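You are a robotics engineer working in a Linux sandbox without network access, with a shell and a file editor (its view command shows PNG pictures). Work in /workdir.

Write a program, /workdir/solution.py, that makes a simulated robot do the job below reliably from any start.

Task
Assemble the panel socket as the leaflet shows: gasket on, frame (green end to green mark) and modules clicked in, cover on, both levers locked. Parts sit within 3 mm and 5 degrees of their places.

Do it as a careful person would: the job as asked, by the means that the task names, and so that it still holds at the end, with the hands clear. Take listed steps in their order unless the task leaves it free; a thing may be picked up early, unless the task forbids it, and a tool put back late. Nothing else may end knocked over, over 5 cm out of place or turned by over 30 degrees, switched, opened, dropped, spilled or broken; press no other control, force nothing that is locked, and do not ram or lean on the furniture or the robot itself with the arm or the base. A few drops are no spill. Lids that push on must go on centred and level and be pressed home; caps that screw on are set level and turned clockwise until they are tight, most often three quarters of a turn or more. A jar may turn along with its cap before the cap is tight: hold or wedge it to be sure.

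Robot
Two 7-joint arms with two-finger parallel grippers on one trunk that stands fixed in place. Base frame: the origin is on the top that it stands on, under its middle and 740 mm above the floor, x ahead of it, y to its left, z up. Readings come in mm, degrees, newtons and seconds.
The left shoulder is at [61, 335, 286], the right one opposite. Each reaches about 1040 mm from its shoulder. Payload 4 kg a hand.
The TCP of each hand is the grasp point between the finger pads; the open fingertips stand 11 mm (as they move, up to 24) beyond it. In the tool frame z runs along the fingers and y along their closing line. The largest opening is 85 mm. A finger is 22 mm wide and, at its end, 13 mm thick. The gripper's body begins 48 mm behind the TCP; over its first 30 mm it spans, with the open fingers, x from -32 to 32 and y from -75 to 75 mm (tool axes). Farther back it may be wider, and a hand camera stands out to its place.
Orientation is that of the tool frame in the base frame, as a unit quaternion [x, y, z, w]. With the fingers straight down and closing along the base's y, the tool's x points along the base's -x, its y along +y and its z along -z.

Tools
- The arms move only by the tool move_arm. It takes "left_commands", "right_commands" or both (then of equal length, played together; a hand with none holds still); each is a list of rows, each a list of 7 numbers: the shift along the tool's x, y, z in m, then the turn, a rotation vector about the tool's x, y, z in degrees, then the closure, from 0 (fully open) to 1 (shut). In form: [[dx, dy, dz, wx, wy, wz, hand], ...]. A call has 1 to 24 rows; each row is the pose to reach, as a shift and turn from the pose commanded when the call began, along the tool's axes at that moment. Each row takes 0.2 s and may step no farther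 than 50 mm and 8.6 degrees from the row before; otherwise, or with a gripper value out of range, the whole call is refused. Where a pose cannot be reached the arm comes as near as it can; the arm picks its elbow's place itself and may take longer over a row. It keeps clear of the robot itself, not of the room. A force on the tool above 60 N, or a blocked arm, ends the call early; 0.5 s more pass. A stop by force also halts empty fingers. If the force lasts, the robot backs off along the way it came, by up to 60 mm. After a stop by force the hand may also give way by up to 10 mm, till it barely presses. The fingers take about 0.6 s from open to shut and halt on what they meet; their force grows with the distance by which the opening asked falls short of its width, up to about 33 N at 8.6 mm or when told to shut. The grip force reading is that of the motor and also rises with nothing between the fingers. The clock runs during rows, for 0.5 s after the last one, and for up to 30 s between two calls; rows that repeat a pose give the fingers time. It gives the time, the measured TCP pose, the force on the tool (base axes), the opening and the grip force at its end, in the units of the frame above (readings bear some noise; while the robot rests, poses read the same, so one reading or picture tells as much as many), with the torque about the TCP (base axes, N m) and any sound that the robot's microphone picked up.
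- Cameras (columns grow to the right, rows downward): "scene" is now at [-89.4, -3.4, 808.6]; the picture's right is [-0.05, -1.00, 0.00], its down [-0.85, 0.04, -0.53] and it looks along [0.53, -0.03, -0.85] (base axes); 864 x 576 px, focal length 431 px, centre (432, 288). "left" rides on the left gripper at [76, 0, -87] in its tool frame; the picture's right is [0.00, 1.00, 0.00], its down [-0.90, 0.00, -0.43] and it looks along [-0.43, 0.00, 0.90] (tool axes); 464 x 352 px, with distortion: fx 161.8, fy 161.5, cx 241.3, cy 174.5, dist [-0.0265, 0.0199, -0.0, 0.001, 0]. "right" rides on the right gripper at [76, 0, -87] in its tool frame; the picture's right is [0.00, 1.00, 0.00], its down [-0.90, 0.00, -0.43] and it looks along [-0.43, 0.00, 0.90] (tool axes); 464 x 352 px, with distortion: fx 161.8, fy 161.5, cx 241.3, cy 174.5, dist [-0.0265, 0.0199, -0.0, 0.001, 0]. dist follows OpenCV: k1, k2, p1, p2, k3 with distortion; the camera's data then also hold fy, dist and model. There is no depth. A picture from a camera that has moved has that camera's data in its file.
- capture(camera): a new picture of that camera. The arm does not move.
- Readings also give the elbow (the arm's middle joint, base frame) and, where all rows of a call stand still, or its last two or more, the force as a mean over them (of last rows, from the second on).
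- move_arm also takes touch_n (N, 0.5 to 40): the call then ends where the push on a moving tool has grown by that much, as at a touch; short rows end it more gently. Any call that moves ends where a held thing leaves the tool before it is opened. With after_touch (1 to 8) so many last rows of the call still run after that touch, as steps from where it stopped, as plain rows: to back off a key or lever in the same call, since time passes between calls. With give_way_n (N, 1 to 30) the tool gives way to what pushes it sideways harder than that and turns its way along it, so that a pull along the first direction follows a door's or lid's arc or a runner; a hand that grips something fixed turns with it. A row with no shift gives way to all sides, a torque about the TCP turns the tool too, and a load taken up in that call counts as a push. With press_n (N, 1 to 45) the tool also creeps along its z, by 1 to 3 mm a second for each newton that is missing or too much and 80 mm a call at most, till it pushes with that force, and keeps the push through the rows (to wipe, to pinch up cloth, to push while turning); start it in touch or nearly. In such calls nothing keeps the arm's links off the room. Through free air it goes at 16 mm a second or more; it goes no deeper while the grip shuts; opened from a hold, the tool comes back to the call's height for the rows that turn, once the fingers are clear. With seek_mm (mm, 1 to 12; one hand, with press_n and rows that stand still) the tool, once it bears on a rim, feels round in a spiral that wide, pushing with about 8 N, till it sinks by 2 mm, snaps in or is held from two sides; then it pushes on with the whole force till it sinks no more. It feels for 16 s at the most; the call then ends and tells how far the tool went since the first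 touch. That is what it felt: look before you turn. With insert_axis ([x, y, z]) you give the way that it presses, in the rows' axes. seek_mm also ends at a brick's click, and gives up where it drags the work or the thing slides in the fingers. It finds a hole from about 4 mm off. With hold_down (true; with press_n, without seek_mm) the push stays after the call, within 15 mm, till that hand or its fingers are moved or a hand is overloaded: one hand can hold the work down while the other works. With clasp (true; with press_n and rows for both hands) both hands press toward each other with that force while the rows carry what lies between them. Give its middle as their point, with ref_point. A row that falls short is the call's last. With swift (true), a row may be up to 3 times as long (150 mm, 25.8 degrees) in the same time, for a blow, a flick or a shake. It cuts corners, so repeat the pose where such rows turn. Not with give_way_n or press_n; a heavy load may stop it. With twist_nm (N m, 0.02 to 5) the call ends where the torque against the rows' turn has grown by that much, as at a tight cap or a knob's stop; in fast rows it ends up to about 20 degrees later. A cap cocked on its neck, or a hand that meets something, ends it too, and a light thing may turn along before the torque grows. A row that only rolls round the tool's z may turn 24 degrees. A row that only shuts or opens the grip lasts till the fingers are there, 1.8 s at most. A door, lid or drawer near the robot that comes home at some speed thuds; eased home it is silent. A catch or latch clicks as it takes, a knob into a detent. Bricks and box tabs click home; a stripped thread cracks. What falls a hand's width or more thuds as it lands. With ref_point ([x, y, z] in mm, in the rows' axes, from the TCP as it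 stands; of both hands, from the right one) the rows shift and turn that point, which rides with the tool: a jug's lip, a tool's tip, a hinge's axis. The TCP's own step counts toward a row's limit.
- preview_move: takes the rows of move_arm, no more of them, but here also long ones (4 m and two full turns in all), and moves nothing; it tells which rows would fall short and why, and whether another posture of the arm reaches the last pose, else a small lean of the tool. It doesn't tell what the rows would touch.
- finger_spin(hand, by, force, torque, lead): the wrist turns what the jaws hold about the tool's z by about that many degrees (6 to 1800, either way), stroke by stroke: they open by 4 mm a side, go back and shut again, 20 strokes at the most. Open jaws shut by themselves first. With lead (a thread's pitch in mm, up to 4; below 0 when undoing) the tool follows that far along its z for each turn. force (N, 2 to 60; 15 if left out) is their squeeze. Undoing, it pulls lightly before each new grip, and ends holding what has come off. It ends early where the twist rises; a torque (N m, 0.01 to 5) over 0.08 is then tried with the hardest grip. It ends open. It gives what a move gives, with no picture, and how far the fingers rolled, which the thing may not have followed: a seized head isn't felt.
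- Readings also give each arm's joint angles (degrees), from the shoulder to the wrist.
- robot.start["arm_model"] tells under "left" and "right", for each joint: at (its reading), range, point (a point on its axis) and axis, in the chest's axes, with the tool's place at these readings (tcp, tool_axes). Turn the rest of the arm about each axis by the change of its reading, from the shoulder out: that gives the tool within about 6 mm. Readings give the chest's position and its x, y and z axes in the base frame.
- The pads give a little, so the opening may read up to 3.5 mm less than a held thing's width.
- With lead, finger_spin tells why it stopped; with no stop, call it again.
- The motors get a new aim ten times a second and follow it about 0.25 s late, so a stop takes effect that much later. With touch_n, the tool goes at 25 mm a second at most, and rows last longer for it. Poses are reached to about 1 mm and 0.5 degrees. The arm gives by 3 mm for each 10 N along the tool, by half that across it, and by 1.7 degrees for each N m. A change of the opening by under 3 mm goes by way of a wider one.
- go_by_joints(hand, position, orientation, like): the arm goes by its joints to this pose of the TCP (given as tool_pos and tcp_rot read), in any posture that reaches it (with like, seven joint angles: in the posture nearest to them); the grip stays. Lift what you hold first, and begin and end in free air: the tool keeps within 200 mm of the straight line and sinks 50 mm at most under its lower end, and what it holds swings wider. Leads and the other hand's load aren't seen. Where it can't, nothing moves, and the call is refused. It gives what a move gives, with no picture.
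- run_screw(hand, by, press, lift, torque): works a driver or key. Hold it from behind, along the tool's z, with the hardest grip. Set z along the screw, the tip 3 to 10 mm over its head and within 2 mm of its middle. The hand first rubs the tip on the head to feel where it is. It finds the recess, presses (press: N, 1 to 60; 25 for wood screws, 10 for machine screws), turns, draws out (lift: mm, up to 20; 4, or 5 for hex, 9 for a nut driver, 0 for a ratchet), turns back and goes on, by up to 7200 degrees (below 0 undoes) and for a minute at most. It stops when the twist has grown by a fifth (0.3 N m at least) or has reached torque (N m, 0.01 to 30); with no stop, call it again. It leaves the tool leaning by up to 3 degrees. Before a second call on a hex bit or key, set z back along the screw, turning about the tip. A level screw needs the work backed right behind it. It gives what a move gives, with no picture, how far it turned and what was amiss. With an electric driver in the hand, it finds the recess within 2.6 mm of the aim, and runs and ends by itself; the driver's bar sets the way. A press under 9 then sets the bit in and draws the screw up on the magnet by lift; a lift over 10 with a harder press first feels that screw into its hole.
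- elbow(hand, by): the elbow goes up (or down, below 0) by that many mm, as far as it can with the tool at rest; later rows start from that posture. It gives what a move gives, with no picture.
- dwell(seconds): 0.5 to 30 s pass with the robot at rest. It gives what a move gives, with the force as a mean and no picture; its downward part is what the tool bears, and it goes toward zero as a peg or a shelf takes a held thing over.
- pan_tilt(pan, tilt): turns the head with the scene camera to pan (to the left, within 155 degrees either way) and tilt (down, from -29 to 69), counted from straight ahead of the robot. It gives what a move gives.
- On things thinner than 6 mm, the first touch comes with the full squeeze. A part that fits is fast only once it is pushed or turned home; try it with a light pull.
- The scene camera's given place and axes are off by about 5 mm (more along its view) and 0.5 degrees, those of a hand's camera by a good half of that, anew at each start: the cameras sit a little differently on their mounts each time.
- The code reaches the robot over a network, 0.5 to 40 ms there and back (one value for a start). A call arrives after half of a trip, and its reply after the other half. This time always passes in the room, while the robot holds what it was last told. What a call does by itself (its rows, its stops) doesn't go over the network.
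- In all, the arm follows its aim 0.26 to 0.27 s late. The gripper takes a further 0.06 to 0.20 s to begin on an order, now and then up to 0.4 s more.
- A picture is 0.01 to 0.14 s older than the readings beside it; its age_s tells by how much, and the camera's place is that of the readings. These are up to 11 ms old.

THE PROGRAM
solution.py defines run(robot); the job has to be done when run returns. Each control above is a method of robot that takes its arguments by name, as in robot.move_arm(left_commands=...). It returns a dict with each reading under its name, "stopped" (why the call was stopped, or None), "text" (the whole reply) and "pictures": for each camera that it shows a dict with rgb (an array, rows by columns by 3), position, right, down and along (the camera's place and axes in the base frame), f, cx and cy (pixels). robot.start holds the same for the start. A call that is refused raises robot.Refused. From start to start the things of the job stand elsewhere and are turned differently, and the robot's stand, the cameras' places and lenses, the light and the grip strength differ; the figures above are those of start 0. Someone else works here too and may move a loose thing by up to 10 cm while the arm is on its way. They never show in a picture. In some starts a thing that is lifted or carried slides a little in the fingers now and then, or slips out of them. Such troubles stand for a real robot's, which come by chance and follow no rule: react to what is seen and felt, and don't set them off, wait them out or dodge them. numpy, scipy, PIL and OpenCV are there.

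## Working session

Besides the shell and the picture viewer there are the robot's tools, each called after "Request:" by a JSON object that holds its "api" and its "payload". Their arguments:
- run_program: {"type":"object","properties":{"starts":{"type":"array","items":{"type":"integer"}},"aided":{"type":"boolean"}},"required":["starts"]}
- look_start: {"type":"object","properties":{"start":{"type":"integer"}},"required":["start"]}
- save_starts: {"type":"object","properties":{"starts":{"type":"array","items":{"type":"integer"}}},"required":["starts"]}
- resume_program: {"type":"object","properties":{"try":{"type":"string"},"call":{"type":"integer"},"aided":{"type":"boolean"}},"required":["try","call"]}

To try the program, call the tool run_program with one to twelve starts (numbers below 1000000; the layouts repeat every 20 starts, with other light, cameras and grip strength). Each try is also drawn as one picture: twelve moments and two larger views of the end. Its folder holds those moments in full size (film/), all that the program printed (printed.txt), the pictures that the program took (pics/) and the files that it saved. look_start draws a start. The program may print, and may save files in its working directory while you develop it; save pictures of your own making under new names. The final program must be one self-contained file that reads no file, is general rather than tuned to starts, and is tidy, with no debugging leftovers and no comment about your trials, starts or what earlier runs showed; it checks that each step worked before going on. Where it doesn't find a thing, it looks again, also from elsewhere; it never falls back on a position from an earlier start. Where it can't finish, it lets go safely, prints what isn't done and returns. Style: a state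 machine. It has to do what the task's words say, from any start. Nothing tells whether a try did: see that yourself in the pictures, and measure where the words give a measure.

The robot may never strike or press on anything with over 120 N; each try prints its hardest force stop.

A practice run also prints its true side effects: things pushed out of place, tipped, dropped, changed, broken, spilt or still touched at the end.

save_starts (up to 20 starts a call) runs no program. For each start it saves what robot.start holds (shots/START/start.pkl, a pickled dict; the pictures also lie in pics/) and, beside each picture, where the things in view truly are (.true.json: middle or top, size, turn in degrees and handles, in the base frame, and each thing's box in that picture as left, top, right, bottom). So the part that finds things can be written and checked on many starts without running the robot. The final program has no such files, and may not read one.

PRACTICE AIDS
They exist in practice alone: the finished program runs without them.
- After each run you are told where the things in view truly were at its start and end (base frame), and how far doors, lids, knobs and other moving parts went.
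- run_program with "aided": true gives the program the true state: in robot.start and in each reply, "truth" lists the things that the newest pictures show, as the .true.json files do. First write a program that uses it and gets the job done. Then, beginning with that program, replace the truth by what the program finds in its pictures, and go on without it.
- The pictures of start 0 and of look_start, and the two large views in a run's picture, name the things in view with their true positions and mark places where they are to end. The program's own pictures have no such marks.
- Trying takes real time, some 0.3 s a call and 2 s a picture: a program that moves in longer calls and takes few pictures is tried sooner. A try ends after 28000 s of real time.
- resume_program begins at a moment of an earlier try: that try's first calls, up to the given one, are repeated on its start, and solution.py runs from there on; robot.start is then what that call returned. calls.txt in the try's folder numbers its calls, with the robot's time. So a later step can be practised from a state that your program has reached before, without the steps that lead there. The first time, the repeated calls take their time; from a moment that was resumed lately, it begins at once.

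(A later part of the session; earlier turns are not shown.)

View /workdir/dev/v.png

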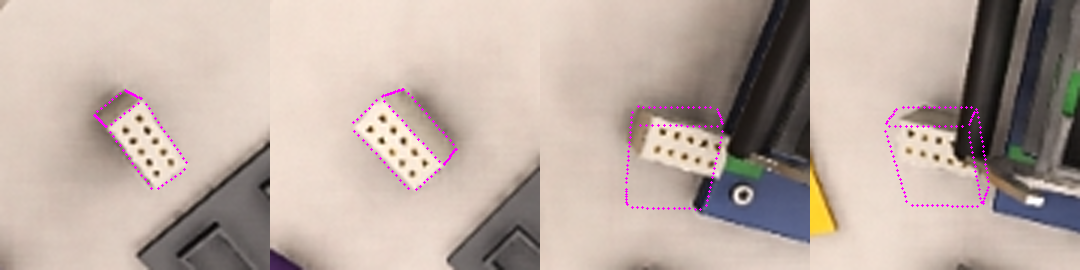

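Request:
{"api": "run_program", "payload": {"starts": [23,25,26,27,29,31,32,34,37,39], "aided": true}}

```text
start 23: the program ran to its end; ended at 1031 s after 622 calls; force stops 0; side effects: none; picture: runs/026_start23/film.png
truly, at the start (base frame, mm): gasket middle [340.0, 247.0, 17.0], turned 119.0 degrees; socket cover middle [128.0, 241.0, 23.0], turned 22.0 degrees; module frame middle [419.0, -64.0, 18.0], turned 89.0 degrees; orange power module middle [473.0, -132.0, 17.0], turned 114.0 degrees; white signal module middle [566.0, -1.0, 7.0], turned 118.0 degrees; blue air module middle [575.0, 65.0, 17.0], turned -129.0 degrees; white signal module middle [538.0, 93.0, 17.0], turned -29.0 degrees; purple data module middle [453.0, -188.0, 17.0], turned -120.0 degrees; yellow brake module middle [522.0, -239.0, 17.0], turned -154.0 degrees; right locking lever middle [408.0, 87.0, 52.0], turned to 45.0 degrees (shut 0.0, open 45.0); leaflet middle [259.0, -216.0, 133.0], turned 144.0 degrees; left locking lever middle [511.0, -17.0, 52.0], turned to 45.0 degrees (shut 0.0, open 45.0); ribbed parts board middle [266.0, 205.0, 7.0], turned 119.0 degrees; module stand middle [605.0, -152.0, 6.0], turned 135.0 degrees
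truly, at the end (base frame, mm): gasket middle [459.0, 36.0, 65.0], turned 135.0 degrees; socket cover middle [128.0, 241.0, 23.0], turned 22.0 degrees; module frame middle [459.0, 36.0, 75.0], turned 135.0 degrees; orange power module middle [491.0, 4.0, 84.0], turned 135.0 degrees; white signal module middle [566.0, -1.0, 7.0], turned 118.0 degrees; blue air module middle [575.0, 65.0, 17.0], turned -129.0 degrees; white signal module middle [474.0, 22.0, 97.0], turned -45.0 degrees; purple data module middle [453.0, -188.0, 17.0], turned -120.0 degrees; yellow brake module middle [522.0, -239.0, 17.0], turned -154.0 degrees; connector hood middle [494.0, -719.0, 28.0], turned 140.0 degrees
truly, parts that move: right locking lever turns from 0 (shut) to 45 (open) degrees: 45 at the start, 45 to 45 on the way, 45 at the end; left locking lever turns from 0 (shut) to 45 (open) degrees: 45 at the start, 45 to 45 on the way, 45 at the end
look: the frame is no longer where it was
insert: dropped
insert: dropped
search: the white module isn't found
search: the white module isn't found
search: the white module isn't found
search: the white module isn't found
Not done: white module, blue module, white module, purple module, yellow module, cover, lever at the green end, lever at the plain end
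troubles 5 moves 0 cpu500 370 MB

start 25: the program ran to its end; ended at 1636 s after 965 calls; force stops 0; side effects: none; picture: runs/026_start25/film.png
truly, at the start (base frame, mm): gasket middle [374.0, 171.0, 17.0], turned 134.0 degrees; socket cover middle [259.0, 146.0, 31.0], turned 113.0 degrees; module frame middle [366.0, -103.0, 11.0], turned -99.0 degrees; orange power module middle [595.0, -151.0, 17.0], turned -172.0 degrees; white signal module middle [632.0, -118.0, 17.0], turned 179.0 degrees; blue air module middle [535.0, -207.0, 17.0], turned 105.0 degrees; white signal module middle [575.0, -315.0, 17.0], turned -117.0 degrees; purple data module middle [666.0, -17.0, 17.0], turned -103.0 degrees; yellow brake module middle [480.0, -298.0, 17.0], turned 166.0 degrees; leaflet middle [321.0, -328.0, 133.0], turned 133.0 degrees; right locking lever middle [478.0, 16.0, 52.0], turned to 45.0 degrees (shut 0.0, open 45.0); ribbed parts board middle [313.0, 112.0, 7.0], turned 134.0 degrees; left locking lever middle [582.0, -87.0, 52.0], turned to 45.0 degrees (shut 0.0, open 45.0); module stand middle [675.0, -223.0, 6.0], turned 135.0 degrees
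truly, at the end (base frame, mm): gasket middle [530.0, -36.0, 65.0], turned -45.0 degrees; socket cover middle [413.0, 98.0, 24.0], turned 44.0 degrees; module frame middle [529.0, -34.0, 75.0], turned 135.0 degrees; orange power module middle [561.0, -66.0, 84.0], turned -45.0 degrees; white signal module middle [549.0, -54.0, 84.0], turned 135.0 degrees; blue air module middle [537.0, -42.0, 84.0], turned 135.0 degrees; white signal module middle [524.0, -29.0, 84.0], turned -45.0 degrees; purple data module middle [512.0, -17.0, 84.0], turned -45.0 degrees; yellow brake module middle [499.0, -4.0, 84.0], turned 135.0 degrees
truly, parts that move: right locking lever turns from 0 (shut) to 45 (open) degrees: 45 at the start, 42.8 to 45 on the way, 42.8 at the end; left locking lever turns from 0 (shut) to 45 (open) degrees: 45 at the start, 45 to 45 on the way, 45 at the end
grasp: the frame isn't under the hand
orient: the frame's green end doesn't show
insert: dropped
insert: dropped
insert: dropped
insert: dropped
insert: dropped
search: the cover isn't found
search: the cover isn't found
search: the cover isn't found
search: the cover isn't found
Not done: cover, lever at the green end, lever at the plain end
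troubles 6 moves 2 cpu585 368 MB

start 26: the program ran to its end; ended at 1826 s after 1057 calls; force stops 0; side effects: none; picture: runs/026_start26/film.png
truly, at the start (base frame, mm): gasket middle [326.0, 190.0, 17.0], turned 129.0 degrees; socket cover middle [241.0, 35.0, 31.0], turned -85.0 degrees; module frame middle [351.0, -54.0, 11.0], turned -50.0 degrees; orange power module middle [698.0, -237.0, 17.0], turned -146.0 degrees; white signal module middle [629.0, -27.0, 17.0], turned 70.0 degrees; blue air module middle [486.0, 128.0, 17.0], turned -173.0 degrees; white signal module middle [602.0, -288.0, 17.0], turned -102.0 degrees; purple data module middle [562.0, 86.0, 17.0], turned 180.0 degrees; yellow brake module middle [463.0, -94.0, 17.0], turned 83.0 degrees; right locking lever middle [408.0, 87.0, 52.0], turned to 45.0 degrees (shut 0.0, open 45.0); leaflet middle [269.0, -264.0, 133.0], turned 135.0 degrees; left locking lever middle [511.0, -16.0, 52.0], turned to 45.0 degrees (shut 0.0, open 45.0); ribbed parts board middle [261.0, 136.0, 7.0], turned 129.0 degrees; module stand middle [605.0, -152.0, 6.0], turned 135.0 degrees
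truly, at the end (base frame, mm): gasket middle [460.0, 35.0, 65.0], turned 135.0 degrees; socket cover middle [460.0, 36.0, 88.0], turned -45.0 degrees; module frame middle [459.0, 36.0, 75.0], turned 135.0 degrees; orange power module middle [491.0, 4.0, 84.0], turned -45.0 degrees; white signal module middle [478.0, 17.0, 84.0], turned 135.0 degrees; blue air module middle [466.0, 29.0, 84.0], turned -45.0 degrees; white signal module middle [453.0, 42.0, 84.0], turned 135.0 degrees; purple data module middle [441.0, 54.0, 84.0], turned -45.0 degrees; yellow brake module middle [429.0, 66.0, 84.0], turned 135.0 degrees; left locking lever middle [505.0, -10.0, 76.0], turned to 0.0 degrees (shut 0.0, open 45.0); right locking lever middle [415.0, 80.0, 76.0], turned to -0.0 degrees (shut 0.0, open 45.0); module stand middle [604.0, -152.0, 6.0], turned 135.0 degrees; leaflet middle [256.0, -258.0, 133.0], turned 133.0 degrees; ribbed parts board middle [260.0, 136.0, 7.0], turned 129.0 degrees
truly, parts that move: right locking lever turns from 0 (shut) to 45 (open) degrees: 45 at the start, -0 to 45 on the way, -0 at the end; left locking lever turns from 0 (shut) to 45 (open) degrees: 45 at the start, -0 to 45 on the way, 0 at the end
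insert: dropped
insert: the right arm was stopped on its way
insert: dropped
insert: dropped
insert: dropped
insert: dropped
insert: dropped
finish: the right arm has no way to its home
finish: the right arm has no way to its home
finish: the right arm has no way to its home
finish: the right arm has no way to its home
finish: the right arm has no way to its home
finish: the right arm has no way to its home
finish: the right arm has no way to its home
finish: the right arm has no way to its home
finish: the right arm has no way to its home
finish: the right arm has no way to its home
finish: the right arm has no way to its home
finish: the right arm has no way to its home
finish: the right arm has no way to its home
finish: the right arm has no way to its home
finish: the right arm has no way to its home
finish: the right arm has no way to its home
finish: the right arm has no way to its home
finish: the right arm has no way to its home
finish: the right arm has no way to its home
finish: the right arm has no way to its home
finish: the right arm has no way to its home
finish: the right arm has no way to its home
finish: the right arm has no way to its home
The socket is assembled.
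troubles 24 moves 5 cpu816 371 MB

start 27: the program ran to its end; ended at 639 s after 386 calls; force stops 0; side effects: none; picture: runs/026_start27/film.png
truly, at the start (base frame, mm): gasket middle [423.0, 155.0, 17.0], turned 121.0 degrees; socket cover middle [411.0, -62.0, 28.0], turned -110.0 degrees; module frame middle [355.0, 135.0, 25.0], turned -71.0 degrees; orange power module middle [770.0, -336.0, 17.0], turned 96.0 degrees; white signal module middle [591.0, 14.0, 17.0], turned 59.0 degrees; blue air module middle [629.0, -170.0, 23.0], turned -125.0 degrees; white signal module middle [479.0, -150.0, 17.0], turned -98.0 degrees; purple data module middle [367.0, -185.0, 17.0], turned -78.0 degrees; yellow brake module middle [551.0, -270.0, 17.0], turned 47.0 degrees; leaflet middle [274.0, -294.0, 133.0], turned 133.0 degrees; right locking lever middle [478.0, 16.0, 52.0], turned to 45.0 degrees (shut 0.0, open 45.0); ribbed parts board middle [351.0, 111.0, 7.0], turned 121.0 degrees; left locking lever middle [582.0, -87.0, 52.0], turned to 45.0 degrees (shut 0.0, open 45.0); module stand middle [646.0, -197.0, 6.0], turned 129.0 degrees
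truly, at the end (base frame, mm): gasket middle [449.0, 106.0, 12.0], turned 77.0 degrees; socket cover middle [417.0, -62.0, 28.0], turned -105.0 degrees; module frame middle [340.0, -92.0, 11.0], turned -71.0 degrees; orange power module middle [770.0, -336.0, 17.0], turned 96.0 degrees; white signal module middle [591.0, 14.0, 17.0], turned 59.0 degrees; blue air module middle [629.0, -170.0, 23.0], turned -125.0 degrees; white signal module middle [479.0, -150.0, 17.0], turned -98.0 degrees; purple data module middle [367.0, -185.0, 17.0], turned -78.0 degrees; yellow brake module middle [551.0, -270.0, 17.0], turned 47.0 degrees
truly, parts that move: right locking lever turns from 0 (shut) to 45 (open) degrees: 45 at the start, 45 to 45 on the way, 45 at the end; left locking lever turns from 0 (shut) to 45 (open) degrees: 45 at the start, 45 to 45 on the way, 45 at the end
insert: dropped
approach: there is no way to take the gasket
approach: there is no way to take the gasket
approach: there is no way to take the gasket
approach: there is no way to take the gasket
approach: there is no way to take the gasket
approach: there is no way to take the gasket
approach: there is no way to take the gasket
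approach: there is no way to take the gasket
approach: there is no way to take the gasket
approach: there is no way to take the gasket
approach: there is no way to take the gasket
approach: there is no way to take the gasket
approach: there is no way to take the gasket
approach: there is no way to take the gasket
approach: there is no way to take the gasket
approach: there is no way to take the gasket
approach: there is no way to take the gasket
approach: there is no way to take the gasket
approach: there is no way to take the gasket
approach: there is no way to take the gasket
Not done: gasket, frame, orange module, white module, blue module, white module, purple module, yellow module, cover, lever at the green end, lever at the plain end
troubles 20 moves 22 cpu263 369 MB

start 29: the program ran to its end; ended at 1185 s after 705 calls; force stops 0; side effects: none; picture: runs/026_start29/film.png
truly, at the start (base frame, mm): gasket middle [287.0, 188.0, 17.0], turned 135.0 degrees; socket cover middle [113.0, 116.0, 30.0], turned 147.0 degrees; module frame middle [559.0, 55.0, 11.0], turned 134.0 degrees; orange power module middle [560.0, -271.0, 17.0], turned -132.0 degrees; white signal module middle [525.0, -31.0, 17.0], turned -12.0 degrees; blue air module middle [455.0, -181.0, 17.0], turned -64.0 degrees; white signal module middle [326.0, 54.0, 17.0], turned -113.0 degrees; purple data module middle [316.0, -89.0, 17.0], turned 100.0 degrees; yellow brake module middle [412.0, -82.0, 17.0], turned 88.0 degrees; right locking lever middle [408.0, 87.0, 52.0], turned to 45.0 degrees (shut 0.0, open 45.0); left locking lever middle [511.0, -17.0, 52.0], turned to 45.0 degrees (shut 0.0, open 45.0); leaflet middle [228.0, -247.0, 133.0], turned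 131.0 degrees; ribbed parts board middle [227.0, 128.0, 7.0], turned 135.0 degrees; module stand middle [605.0, -152.0, 6.0], turned 135.0 degrees
truly, at the end (base frame, mm): gasket middle [460.0, 35.0, 65.0], turned 135.0 degrees; socket cover middle [113.0, 116.0, 30.0], turned 147.0 degrees; module frame middle [459.0, 36.0, 75.0], turned 135.0 degrees; orange power module middle [491.0, 4.0, 84.0], turned 136.0 degrees; blue air module middle [466.0, 29.0, 84.0], turned -45.0 degrees; white signal module middle [478.0, 17.0, 84.0], turned -45.0 degrees; purple data module middle [316.0, -89.0, 17.0], turned 100.0 degrees; yellow brake module middle [412.0, -82.0, 17.0], turned 88.0 degrees; connector hood middle [494.0, -719.0, 28.0], turned 140.0 degrees
truly, parts that move: right locking lever turns from 0 (shut) to 45 (open) degrees: 45 at the start, 45 to 45 on the way, 45 at the end; left locking lever turns from 0 (shut) to 45 (open) degrees: 45 at the start, 45 to 45 on the way, 45 at the end
insert: dropped
grasp: the fingers met something beside the part
insert: dropped
insert: dropped
search: the white module isn't found
search: the white module isn't found
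search: the white module isn't found
search: the white module isn't found
Not done: white module, purple module, yellow module, cover, lever at the green end, lever at the plain end
troubles 5 moves 1 cpu500 368 MB

start 31: the program ran to its end; ended at 744 s after 407 calls; force stops 0; side effects: module frame on the floor; picture: runs/026_start31/film.png
truly, at the start (base frame, mm): gasket middle [272.0, 256.0, 17.0], turned 145.0 degrees; socket cover middle [303.0, -8.0, 21.0], turned 81.0 degrees; module frame middle [455.0, 168.0, 18.0], turned -122.0 degrees; orange power module middle [401.0, -108.0, 17.0], turned -23.0 degrees; white signal module middle [585.0, 1.0, 17.0], turned 11.0 degrees; blue air module middle [466.0, -131.0, 17.0], turned 32.0 degrees; white signal module middle [663.0, -56.0, 17.0], turned -31.0 degrees; purple data module middle [502.0, -97.0, 17.0], turned 103.0 degrees; yellow brake module middle [514.0, -313.0, 17.0], turned 86.0 degrees; left locking lever middle [511.0, -17.0, 52.0], turned to 45.0 degrees (shut 0.0, open 45.0); leaflet middle [285.0, -306.0, 133.0], turned 133.0 degrees; module stand middle [605.0, -152.0, 6.0], turned 135.0 degrees; right locking lever middle [408.0, 87.0, 52.0], turned to 45.0 degrees (shut 0.0, open 45.0); ribbed parts board middle [223.0, 186.0, 7.0], turned 145.0 degrees
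truly, at the end (base frame, mm): gasket middle [460.0, 36.0, 65.0], turned 135.0 degrees; socket cover middle [303.0, -8.0, 21.0], turned 81.0 degrees; module frame middle [470.0, 839.0, -729.0], turned 132.0 degrees; orange power module middle [401.0, -108.0, 17.0], turned -23.0 degrees; white signal module middle [585.0, 1.0, 17.0], turned 11.0 degrees; blue air module middle [466.0, -131.0, 17.0], turned 32.0 degrees; white signal module middle [663.0, -56.0, 17.0], turned -31.0 degrees; purple data module middle [502.0, -97.0, 17.0], turned 103.0 degrees; yellow brake module middle [514.0, -313.0, 17.0], turned 86.0 degrees; connector hood middle [494.0, -719.0, 28.0], turned 140.0 degrees
truly, parts that move: left locking lever turns from 0 (shut) to 45 (open) degrees: 45 at the start, 45 to 45 on the way, 45 at the end; right locking lever turns from 0 (shut) to 45 (open) degrees: 45 at the start, 45 to 45 on the way, 45 at the end
insert: dropped
insert: dropped
search: the frame isn't found
search: the frame isn't found
search: the frame isn't found
search: the frame isn't found
Not done: frame, orange module, white module, blue module, white module, purple module, yellow module, cover, lever at the green end, lever at the plain end
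troubles 4 moves 0 cpu422 369 MB

start 32: the program ran to its end; ended at 1947 s after 1117 calls; force stops 0; side effects: none; picture: runs/026_start32/film.png
truly, at the start (base frame, mm): gasket middle [720.0, 114.0, 17.0], turned 39.0 degrees; socket cover middle [640.0, 339.0, 23.0], turned 15.0 degrees; module frame middle [668.0, 181.0, 25.0], turned 39.0 degrees; orange power module middle [259.0, -25.0, 17.0], turned -64.0 degrees; white signal module middle [466.0, 189.0, 17.0], turned 128.0 degrees; blue air module middle [396.0, -225.0, 17.0], turned -148.0 degrees; white signal module middle [231.0, -87.0, 17.0], turned -164.0 degrees; purple data module middle [416.0, -31.0, 17.0], turned -126.0 degrees; yellow brake module middle [489.0, 111.0, 17.0], turned 177.0 degrees; left locking lever middle [478.0, -16.0, 52.0], turned to 45.0 degrees (shut 0.0, open 45.0); leaflet middle [319.0, 321.0, 133.0], turned 50.0 degrees; module stand middle [343.0, -110.0, 6.0], turned 45.0 degrees; right locking lever middle [582.0, 87.0, 52.0], turned to 45.0 degrees (shut 0.0, open 45.0); ribbed parts board middle [666.0, 180.0, 7.0], turned 39.0 degrees
truly, at the end (base frame, mm): socket cover middle [530.0, 35.0, 88.0], turned 45.0 degrees
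truly, parts that move: left locking lever turns from 0 (shut) to 45 (open) degrees: 45 at the start, -0 to 45 on the way, -0 at the end; right locking lever turns from 0 (shut) to 45 (open) degrees: 45 at the start, -0 to 45 on the way, -0 at the end
insert: dropped
insert: dropped
search: the orange module isn't found
insert: dropped
insert: dropped
search: the blue module isn't found
insert: dropped
search: the white module isn't found
insert: dropped
insert: dropped
grasp: the cover isn't under the hand
The socket is assembled.
troubles 4 moves 3 cpu800 368 MB

start 34: the program ran to its end; ended at 2435 s after 1390 calls; force stops 0; side effects: none; picture: runs/026_start34/film.png
truly, at the start (base frame, mm): gasket middle [376.0, 149.0, 17.0], turned 139.0 degrees; socket cover middle [249.0, 78.0, 33.0], turned -82.0 degrees; module frame middle [433.0, -51.0, 18.0], turned -66.0 degrees; orange power module middle [358.0, -123.0, 17.0], turned -144.0 degrees; white signal module middle [496.0, -190.0, 17.0], turned 140.0 degrees; blue air module middle [519.0, -238.0, 17.0], turned -172.0 degrees; white signal module middle [522.0, -139.0, 17.0], turned 104.0 degrees; purple data module middle [603.0, -108.0, 17.0], turned -80.0 degrees; yellow brake module middle [578.0, -159.0, 17.0], turned -143.0 degrees; leaflet middle [219.0, -209.0, 133.0], turned 130.0 degrees; right locking lever middle [478.0, 16.0, 52.0], turned to 45.0 degrees (shut 0.0, open 45.0); ribbed parts board middle [320.0, 85.0, 7.0], turned 139.0 degrees; left locking lever middle [582.0, -87.0, 52.0], turned to 45.0 degrees (shut 0.0, open 45.0)
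truly, at the end (base frame, mm): gasket middle [531.0, -36.0, 65.0], turned -45.0 degrees; socket cover middle [249.0, 78.0, 33.0], turned -82.0 degrees; module frame middle [529.0, -34.0, 75.0], turned 135.0 degrees; orange power module middle [561.0, -66.0, 84.0], turned 135.0 degrees; white signal module middle [549.0, -54.0, 84.0], turned 135.0 degrees; blue air module middle [537.0, -42.0, 84.0], turned 135.0 degrees; white signal module middle [524.0, -29.0, 84.0], turned 135.0 degrees; purple data module middle [603.0, -108.0, 17.0], turned -80.0 degrees; yellow brake module middle [578.0, -159.0, 17.0], turned -143.0 degrees
truly, parts that move: right locking lever turns from 0 (shut) to 45 (open) degrees: 45 at the start, 45 to 45 on the way, 45 at the end; left locking lever turns from 0 (shut) to 45 (open) degrees: 45 at the start, 45 to 45 on the way, 45 at the end
insert: dropped
insert: dropped
search: the frame isn't found
orient: the right arm has no way to its home
set_down: there is no way on with the frame
grasp: the frame isn't under the hand
orient: the right arm has no way to its home
grasp: the frame isn't under the hand
orient: the right arm has no way to its home
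orient: the right arm has no way to its home
grasp: the frame isn't under the hand
grasp: the frame isn't under the hand
orient: the right arm has no way to its home
set_down: there is no way on with the frame
grasp: the frame isn't under the hand
grasp: the frame isn't under the hand
insert: dropped
insert: dropped
approach: there is no way to take the purple module
approach: there is no way to take the purple module
approach: there is no way to take the purple module
approach: there is no way to take the purple module
approach: there is no way to take the purple module
approach: there is no way to take the purple module
Not done: purple module, yellow module, cover, lever at the green end, lever at the plain end
troubles 20 moves 25 cpu1051 369 MB

start 37: the program ran to its end; ended at 1128 s after 732 calls; force stops 0; side effects: none; picture: runs/026_start37/film.png
truly, at the start (base frame, mm): gasket middle [357.0, 193.0, 17.0], turned 137.0 degrees; socket cover middle [382.0, -37.0, 21.0], turned -110.0 degrees; module frame middle [266.0, 173.0, 23.0], turned 150.0 degrees; orange power module middle [545.0, -386.0, 17.0], turned -66.0 degrees; white signal module middle [658.0, -28.0, 17.0], turned 30.0 degrees; blue air module middle [733.0, -324.0, 17.0], turned 53.0 degrees; white signal module middle [598.0, 21.0, 17.0], turned -24.0 degrees; purple data module middle [534.0, -292.0, 17.0], turned 117.0 degrees; yellow brake module middle [438.0, -148.0, 17.0], turned -176.0 degrees; left locking lever middle [582.0, -87.0, 52.0], turned to 45.0 degrees (shut 0.0, open 45.0); leaflet middle [222.0, -239.0, 133.0], turned 134.0 degrees; right locking lever middle [478.0, 16.0, 52.0], turned to 45.0 degrees (shut 0.0, open 45.0); ribbed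 parts board middle [299.0, 131.0, 7.0], turned 137.0 degrees; module stand middle [675.0, -223.0, 6.0], turned 135.0 degrees
truly, at the end (base frame, mm): gasket middle [530.0, -35.0, 65.0], turned -45.0 degrees; socket cover middle [414.0, 2.0, 26.0], turned -109.0 degrees; module frame middle [529.0, -34.0, 75.0], turned 135.0 degrees; orange power module middle [561.0, -67.0, 84.0], turned -44.0 degrees; white signal module middle [524.0, -29.0, 84.0], turned -45.0 degrees; blue air module middle [537.0, -42.0, 84.0], turned 135.0 degrees; white signal module middle [549.0, -54.0, 84.0], turned -45.0 degrees; purple data module middle [512.0, -17.0, 84.0], turned 135.0 degrees; yellow brake module middle [499.0, -4.0, 84.0], turned -45.0 degrees
truly, parts that move: left locking lever turns from 0 (shut) to 45 (open) degrees: 45 at the start, 45 to 45 on the way, 45 at the end; right locking lever turns from 0 (shut) to 45 (open) degrees: 45 at the start, 42.4 to 45 on the way, 42.4 at the end
insert: dropped
insert: dropped
insert: dropped
search: the cover isn't found
search: the left arm has no way to its home
search: the cover isn't found
search: the cover isn't found
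Not done: cover, lever at the green end, lever at the plain end
troubles 4 moves 0 cpu344 370 MB

start 39: the program ran to its end; ended at 963 s after 577 calls; force stops 0; side effects: none; picture: runs/026_start39/film.png
truly, at the start (base frame, mm): gasket middle [626.0, 316.0, 17.0], turned 14.0 degrees; socket cover middle [568.0, 480.0, 35.0], turned -152.0 degrees; module frame middle [607.0, 399.0, 25.0], turned 14.0 degrees; orange power module middle [304.0, 213.0, 17.0], turned -51.0 degrees; white signal module middle [197.0, -55.0, 17.0], turned -59.0 degrees; blue air module middle [382.0, 113.0, 17.0], turned 147.0 degrees; white signal module middle [272.0, 256.0, 17.0], turned -159.0 degrees; purple data module middle [397.0, 22.0, 17.0], turned 172.0 degrees; yellow brake module middle [563.0, 221.0, 17.0], turned -9.0 degrees; leaflet middle [287.0, 519.0, 133.0], turned 32.0 degrees; left locking lever middle [408.0, 125.0, 52.0], turned to 45.0 degrees (shut 0.0, open 45.0); module stand middle [272.0, 32.0, 6.0], turned 45.0 degrees; right locking lever middle [512.0, 229.0, 52.0], turned to 45.0 degrees (shut 0.0, open 45.0); ribbed parts board middle [606.0, 399.0, 7.0], turned 14.0 degrees
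truly, at the end (base frame, mm): gasket middle [459.0, 176.0, 65.0], turned 45.0 degrees; socket cover middle [460.0, 177.0, 88.0], turned -135.0 degrees; leaflet middle [287.0, 519.0, 133.0], turned 32.0 degrees
truly, parts that move: left locking lever turns from 0 (shut) to 45 (open) degrees: 45 at the start, -0 to 45 on the way, -0 at the end; right locking lever turns from 0 (shut) to 45 (open) degrees: 45 at the start, -0 to 45 on the way, 0 at the end
insert: dropped
insert: dropped
The socket is assembled.
troubles 0 moves 0 cpu217 368 MB
```

```bash
cd /workdir && ls && ls dev src && wc -l src/*.py && ls runs | tail -30
```

```text
__pycache__
dev
pics
runs
shots
solution.py
src
start0
dev:
ba.py
both.sh
build.sh
c1.py
dbg.py
drop.py
e1.py
e2.py
e3.py
e4.py
ed.py
hook.py
j1.py
lg.py
lib0.py
m2.py
meas.py
off.py
ov.py
ov0.png
ov1.png
ov2.png
ov3.png
ov4.png
p1.py
res.py
resume.py
sheet.py
show.py
src_v5a
t1.py
t10.py
t2.py
t3.py
t4.py
t5.py
t6.py
t7.py
t8.py
t9.py
tab.py
table.py
truth.py
u1.py
u10.py
u11.py
u12.py
u13.py
u14.py
u15.py
u16.py
u17.py
u18.py
u2.py
u3.py
u4.py
u5.py
u6.py
u7.py
u8.py
u9.py
v.png
v2.png
v3.png
x1.py
x2.py
x3.py
x4.py
x5.py

src:
0_header.py
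a_geometry.py
b_shapes.py
c_vision.py
d_finding.py
e_arm.py
f_cell.py
g_planning.py
h_assembly.py
    6 src/0_header.py
  140 src/a_geometry.py
  185 src/b_shapes.py
  248 src/c_vision.py
  356 src/d_finding.py
  163 src/e_arm.py
  114 src/f_cell.py
  208 src/g_planning.py
  496 src/h_assembly.py
 1916 total
021_start2
021_start3
021_start4
021_start8
021_start9
022_start14
023_start14
024_start14
025_start22
025_start23
025_start25
025_start26
025_start27
025_start29
025_start31
025_start32
025_start34
025_start36
025_start37
025_start39
026_start23
026_start25
026_start26
026_start27
026_start29
026_start31
026_start32
026_start34
026_start37
026_start39
```

```bash
cd /workdir && cat src/0_header.py src/a_geometry.py src/b_shapes.py
```

```text
"""Assembles the panel socket: gasket, frame, six modules, cover, both levers.

The hand cameras find each thing by fitting its known shape to the pictures. For each part a grasp is
planned that is clear of its neighbours both where it lies and where it goes; a part that has no such
grasp is first set down on a free spot. The class Assembly at the end is the state machine.
"""
import itertools
from dataclasses import dataclass
from enum import Enum, auto
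from functools import cached_property

import cv2
import numpy as np
from scipy.spatial.transform import Rotation

# ======================================================================== geometry
# Poses are 4x4 matrices; lengths are in mm and angles in degrees.

X, Y, Z = np.eye(3)


def shift(*offset):
    pose = np.eye(4)
    pose[:3, 3] = offset[0] if len(offset) == 1 else offset
    return pose


def pose_of(position, rotation):
    pose = shift(position)
    pose[:3, :3] = rotation.as_matrix()
    return pose


def turn(rotvec):
    pose = np.eye(4)
    pose[:3, :3] = cv2.Rodrigues(np.radians(np.asarray(rotvec, float)))[0]
    return pose


def turn_about(point, rotvec):
    return shift(point) @ turn(rotvec) @ shift(-np.asarray(point, float))


def flat(x, y, z, yaw):
    return shift(x, y, z) @ turn(yaw * Z)


def inverse(pose):
    result = np.eye(4)
    result[:3, :3] = pose[:3, :3].T
    result[:3, 3] = -pose[:3, 3] @ pose[:3, :3]
    return result


def apply(pose, points):
    return np.asarray(points, float) @ pose[:3, :3].T + pose[:3, 3]


def rotvec_between(start, end):
    """The turn from one pose to another, about the base's axes."""
    return Rotation.from_matrix(end[:3, :3] @ start[:3, :3].T).as_rotvec(degrees=True)


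def angle_between(start, end):
    return float(np.linalg.norm(rotvec_between(start, end)))


def distance(start, end):
    return float(np.linalg.norm(end[:3, 3] - start[:3, 3]))


def blend(start, end, share):
    pose = turn(share * rotvec_between(start, end)) @ start
    pose[:3, 3] = (1 - share) * start[:3, 3] + share * end[:3, 3]
    return pose


def at_height(pose, height):
    return shift(0, 0, height - pose[2, 3]) @ pose


def yaw_of(pose):
    return float(np.degrees(np.arctan2(pose[1, 0], pose[0, 0])))


def tilt_of(pose):
    return float(np.degrees(np.arccos(np.clip(pose[2, 2], -1, 1))))


def unit(vector):
    return vector / (np.linalg.norm(vector, axis=-1, keepdims=True) + 1e-9)


def box(x, y, z):
    """A box as its low and high corner; a single number stands for a span centred on zero."""
    spans = [(-span / 2, span / 2) if np.isscalar(span) else sorted(span) for span in (x, y, z)]
    return np.array(spans, float).T


def corners(solid):
    return np.array(list(itertools.product(*solid.T)))


def crosses(solids, starts, end):
    """Which of the lines from the starts to the end pass through one of the boxes."""
    ray = (end - starts)[:, None]
    ray[np.abs(ray) < 1e-6] = 1e-6
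    low, high = ((solids[:, side] - starts[:, None]) / ray for side in (0, 1))
    enter, leave = np.minimum(low, high).max(axis=2), np.maximum(low, high).min(axis=2)
    return ((enter < leave) & (leave > 0) & (enter < 1)).any(axis=1)


@dataclass(eq=False)
class Body:
    """Boxes that stand at a common pose."""
    solids: np.ndarray
    pose: np.ndarray

    def extent(self, axes):
        """The middle and the half length of each box along each of the axes."""
        middle = apply(self.pose, self.solids.mean(axis=1)) @ axes.T
        return middle, (self.solids[:, 1] - self.solids[:, 0]) / 2 @ np.abs(axes @ self.pose[:3, :3]).T

    def lowest(self):
        middle, half = self.extent(Z[None])
        return float((middle - half).min())

    def highest(self):
        middle, half = self.extent(Z[None])
        return float((middle + half).max())

    def gap(self, other):
        """The width of the gap between two bodies, by separating axes; below zero where they overlap."""
        mine, theirs = self.pose[:3, :3].T, other.pose[:3, :3].T
        axes = np.vstack([mine, theirs, unit(np.cross(mine[:, None], theirs).reshape(-1, 3) + 1e-4 * Z)])
        (middle, half), (other_middle, other_half) = self.extent(axes), other.extent(axes)
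        return float((np.abs(middle[:, None] - other_middle) - half[:, None] - other_half).max(axis=2).min())

    def hides(self, points, eye, margin):
        """Which points the body, grown by the margin, hides from the eye."""
        back = inverse(self.pose)
        points, eye, solids = apply(back, points), apply(back, eye), self.solids + [[-margin], [margin]]
        hidden = crosses(np.array([[solids[:, 0].min(axis=0), solids[:, 1].max(axis=0)]]), points, eye)
        if len(solids) > 1 and hidden.any():
            hidden[hidden] = crosses(solids, points[hidden], eye)
        return hidden

# ======================================================================== shapes
# Each shape has its origin under its middle, with z up.

class Shape:
    """What a thing looks like: solid boxes, and points on the edges that show in a picture."""

    def __init__(self, solids, spacing):
        self.solids = np.array(solids)
        self.spacing = spacing
        low, high = self.solids[:, 0].min(axis=0), self.solids[:, 1].max(axis=0)
        self.middle, self.span, self.size = (low + high) / 2, high - low, max(high - low)
        self.point, self.along, self.inward = (np.zeros((0, 3)) for _ in range(3))
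        self.faces = np.zeros((0, 2, 3))
        self.contrast = np.zeros(0)
        self.outline_only = np.zeros(0, bool)
        self.swatch = np.zeros((0, 3))
        self.swatch_face = np.zeros((0, 3))
        self.swatch_colour = np.zeros(0, str)

    def add_swatches(self, xs, ys, zs, face=Z, colour=""):
        """Points of a face at which the thing's own colour shows, or the one that is named."""
        points = np.array(list(itertools.product(xs, ys, zs)), float)
        self.swatch = np.vstack([self.swatch, points])
        self.swatch_face = np.vstack([self.swatch_face, [face] * len(points)])
        self.swatch_colour = np.append(self.swatch_colour, [colour] * len(points))
        return self

    def add_edge(self, start, end, faces, inward, contrast=0, outline_only=False):
        """contrast is 1 where the inward side is the brighter one, -1 where it is darker, else 0."""
        start, end = np.array(start, float), np.array(end, float)
        count = max(1, round(np.linalg.norm(end - start) / self.spacing) - 1)
        shares = np.arange(1, count + 1)[:, None] / (count + 1)
        self.point = np.vstack([self.point, start + shares * (end - start)])
        self.along = np.vstack([self.along, [unit(end - start)] * count])
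        self.inward = np.vstack([self.inward, [inward] * count])
        self.faces = np.vstack([self.faces, [faces] * count])
        self.contrast = np.append(self.contrast, [contrast] * count)
        self.outline_only = np.append(self.outline_only, [outline_only] * count)

    def add_box(self, solid, hollow=False, **style):
        """The edges of a box, or the two rims of an upright opening."""
        for axis, (a, b) in itertools.product(range(3), itertools.product((0, 1), repeat=2)):
            if hollow and axis == 2:
                continue
            i, j = [k for k in range(3) if k != axis]
            ends = solid.copy()
            ends[:, i], ends[:, j] = solid[a, i], solid[b, j]
            faces = np.array([np.eye(3)[i] * (2 * a - 1) * (-1 if hollow else 1), np.eye(3)[j] * (2 * b - 1)])
            self.add_edge(*ends, faces, -faces.sum(axis=0), **style)
        return self

    def add_rectangle(self, x, y, z, contrast=0, pose=np.eye(4)):
        """A mark on a face, or the mouth of a pocket."""
        (x0, y0, _), (x1, y1, _) = box(x, y, 0)
        ring = apply(pose, [(x0, y0, z), (x1, y0, z), (x1, y1, z), (x0, y1, z)])
        for start, end in zip(ring, np.roll(ring, -1, axis=0)):
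            up = pose[:3, 2]
            self.add_edge(start, end, [up, up], np.cross(up, unit(end - start)), contrast)
        return self


SLOT_X = (np.arange(6) - 2.5) * 17.5
MARK_Y, MARK_Z = -45.8, 12.8
SHOULDER_Z, COLLAR_Z = 62.0, 75.0
LEVER_PIVOT, OPEN_BAR, LOCKED_BAR = (40, 0, 52), (82.5, 0, 49), (72.2, 0, 80)
LEVER_WIDTH, LEVER_SWING, BAR_RADIUS = 61.0, 45.0, 5.5
MODULE_SIZE = np.array([15.0, 30.0, 34.0])
HOLE_PITCH = 4.9
FRAME_HEIGHT = 22.0
LEAFLET_COLUMN = 100.5


def socket_shape():
    solids = [box(150, 120, (0, 11)), box(108, (-55, -37), (0, MARK_Z - 1)), box(134, 62, (0, 36)),
              box(124, 52, (0, SHOULDER_Z))]
    for end in (-1, 1):
        solids += [box((end * 55.2, end * 58), 44, (0, COLLAR_Z - 2)),
                   box(116, (end * 18.8, end * 22), (0, COLLAR_Z - 2)),
                   box((end * 77, end * 89), 60, (43, 55))]
        for side in (-1, 1):
            solids += [box((end * 33, end * 89), (side * 26, side * 30.5), (43, 62)),
                       box((end * 58, end * 78), (side * 26, side * 33), (55, 79)),
                       box((end * 59, end * 69), (side * 42, side * 52), (0, 16))]
    shape = Shape(solids, 2.5)
    shape.add_rectangle(149.1, 119.2, 10.7, contrast=-1)
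    shape.add_rectangle(109.8, 37.0, 73.2, contrast=-1)
    for x in SLOT_X:
        shape.add_rectangle((x - 7.2, x + 7.2), (MARK_Y - 7.1, MARK_Y + 7.1), MARK_Z, contrast=1)
    return shape.add_swatches(np.linspace(-65, 65, 7), (-56, 42, 53), [11])


def gasket_shape():
    solids = [box((end * 58.4, end * 62), 52, (0, 5)) for end in (-1, 1)]
    solids += [box(124, (side * 22.4, side * 26), (0, 5)) for side in (-1, 1)]
    shape = Shape(solids, 3)
    shape.add_box(box(124, 52, (0, 5)), contrast=-1, outline_only=True)
    shape.add_box(box(116.8, 44.8, (0, 5)), hollow=True, contrast=-1, outline_only=True)
    for face in (Z, X, Y):
        shape.add_swatches(np.linspace(-50, 50, 6), (-24.2, 24.2), [3], face)
        shape.add_swatches((-60.2, 60.2), (-14, 0, 14), [3], face)
    return shape


def frame_shape():
    body = box(108.6, 36.6, (0, FRAME_HEIGHT))
    shape = Shape([body], 3).add_box(body, outline_only=True)
    for x in SLOT_X:
        shape.add_rectangle((x - 7.7, x + 7.7), 31, FRAME_HEIGHT - 0.3, contrast=-1)
    for side in (-1, 1):
        shape.add_swatches(SLOT_X, [side * 18.3], (5, 17), side * Y, "metal")
        shape.add_swatches((51.5, 52.5, 53.5), [side * 18.3], (15, 19), side * Y, "green")
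    shape.add_swatches(SLOT_X, (-10, 10), [0], -Z, "metal").add_swatches([-54.3], (-10, 0, 10), (5, 17), -X, "metal")
    shape.add_swatches([54.3], (-13, -8, 8, 13), (15, 19), X, "green")
    return shape.add_swatches(SLOT_X, (-9, 0, 9), [FRAME_HEIGHT])


def block_shape(x, y, z, spacing, inset, ribs=0):
    solid = box(x, y, (0, z))
    shape = Shape([solid] + [box(x - 25, y - 25, (z, z + ribs))] * (ribs > 0), spacing).add_box(solid)
    for axis, side in itertools.product(range(3), (0, 1)):
        spans = list(np.linspace(solid[0] + inset, solid[1] - inset, 3).T)
        spans[axis] = [solid[side, axis]]
        shape.add_swatches(*spans, face=np.eye(3)[axis] * (2 * side - 1))
    return shape


def cover_shape():
    """A box that is open below."""
    return block_shape(124, 52, 38.2, 3, 7).add_rectangle(117, 45, 0, contrast=-1, pose=turn(180 * X))


def signal_module_shape():
    """White on a white table, it shows best by the holes in its top."""
    shape = block_shape(*MODULE_SIZE, 2, 2.2)
    for x, y in itertools.product((-3, 3), HOLE_PITCH * np.arange(-2, 3)):
        shape.add_rectangle((x - 1.1, x + 1.1), (y - 1.1, y + 1.1), MODULE_SIZE[2], contrast=-1)
    return shape


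def board_shape():
    shape = Shape([box(144, 230, (0, 4)), box((-40, -32), 230, (0, 14)), box((32, 40), 230, (0, 14))], 6)
    return shape.add_rectangle(144, 230, 3).add_swatches((-60, -20, 20, 60), np.linspace(-103, 103, 6), [4])


def leaflet_shape():
    """In the frame of its leaning face, from the middle of its lower edge. It has eight pictures in a ruled grid."""
    shape = Shape([box(436, (-8, 305), (-60, 0)), box(436, (0, 190), (-170, 0))], 8).add_rectangle(420, (0, 297), 0)
    for x in LEAFLET_COLUMN * np.arange(-1, 2):
        shape.add_edge((x, 6, 0), (x, 268, 0), [Z, Z], X)
    for y in (137.5, 268.5):
        shape.add_edge((-201, y, 0), (201, y, 0), [Z, Z], Y)
    return shape.add_swatches(np.add.outer(LEAFLET_COLUMN * np.arange(-1.5, 2), (-22, 0, 22)).ravel(),
                              (40, 70, 170, 200), [0])


ROBOT = Body(np.array([box(100, 100, (0, 100)), box((-130, 110), 70, (100, 170)), box((-150, 30), 90, (100, 700)),
                       box((10, 110), (280, 380), (0, 340)), box((10, 110), (-280, -380), (0, 340))]), np.eye(4))
LEAFLET = leaflet_shape()
BOARD = board_shape()
STAND = block_shape(140, 130, 6, 6, 10, ribs=6)
SOCKET = socket_shape()
GASKET = gasket_shape()
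FRAME = frame_shape()
COVER = cover_shape()
MODULE = block_shape(*MODULE_SIZE, 2, 2.2)
SIGNAL_MODULE = signal_module_shape()


def fingertip_reach(width):
    """How far the fingertips stand beyond the TCP at this opening."""
    return float(np.sqrt(57.5 ** 2 - (width / 2 - 5.7) ** 2) - 33.2)


def gripper_solids(width):
    """The hand in the tool frame; the two fingertips come first."""
    tip, pad = fingertip_reach(width), width / 2
    layers = [(22, 0, 13, tip - 38, tip), (27, 5, 21, tip - 45, tip - 24), (30, 2, 32, tip - 60, tip - 39)]
    solids = [box(x, (side * (pad + inner), side * (pad + outer)), (back, front))
              for x, inner, outer, back, front in layers for side in (-1, 1)]
    solids += [box(40, (side * max(pad - 12, 0), side * (pad + 32)), (-90, tip - 50)) for side in (-1, 1)]
    solids += [box(40, 136, (-90, -50)), box(76, 90, (-140, -64)),
               box((38, 98), 36, (-125, -70)), box((0, 88), 100, (-180, -130)), box(90, 90, (-350, -140))]
    return np.array(solids)
```

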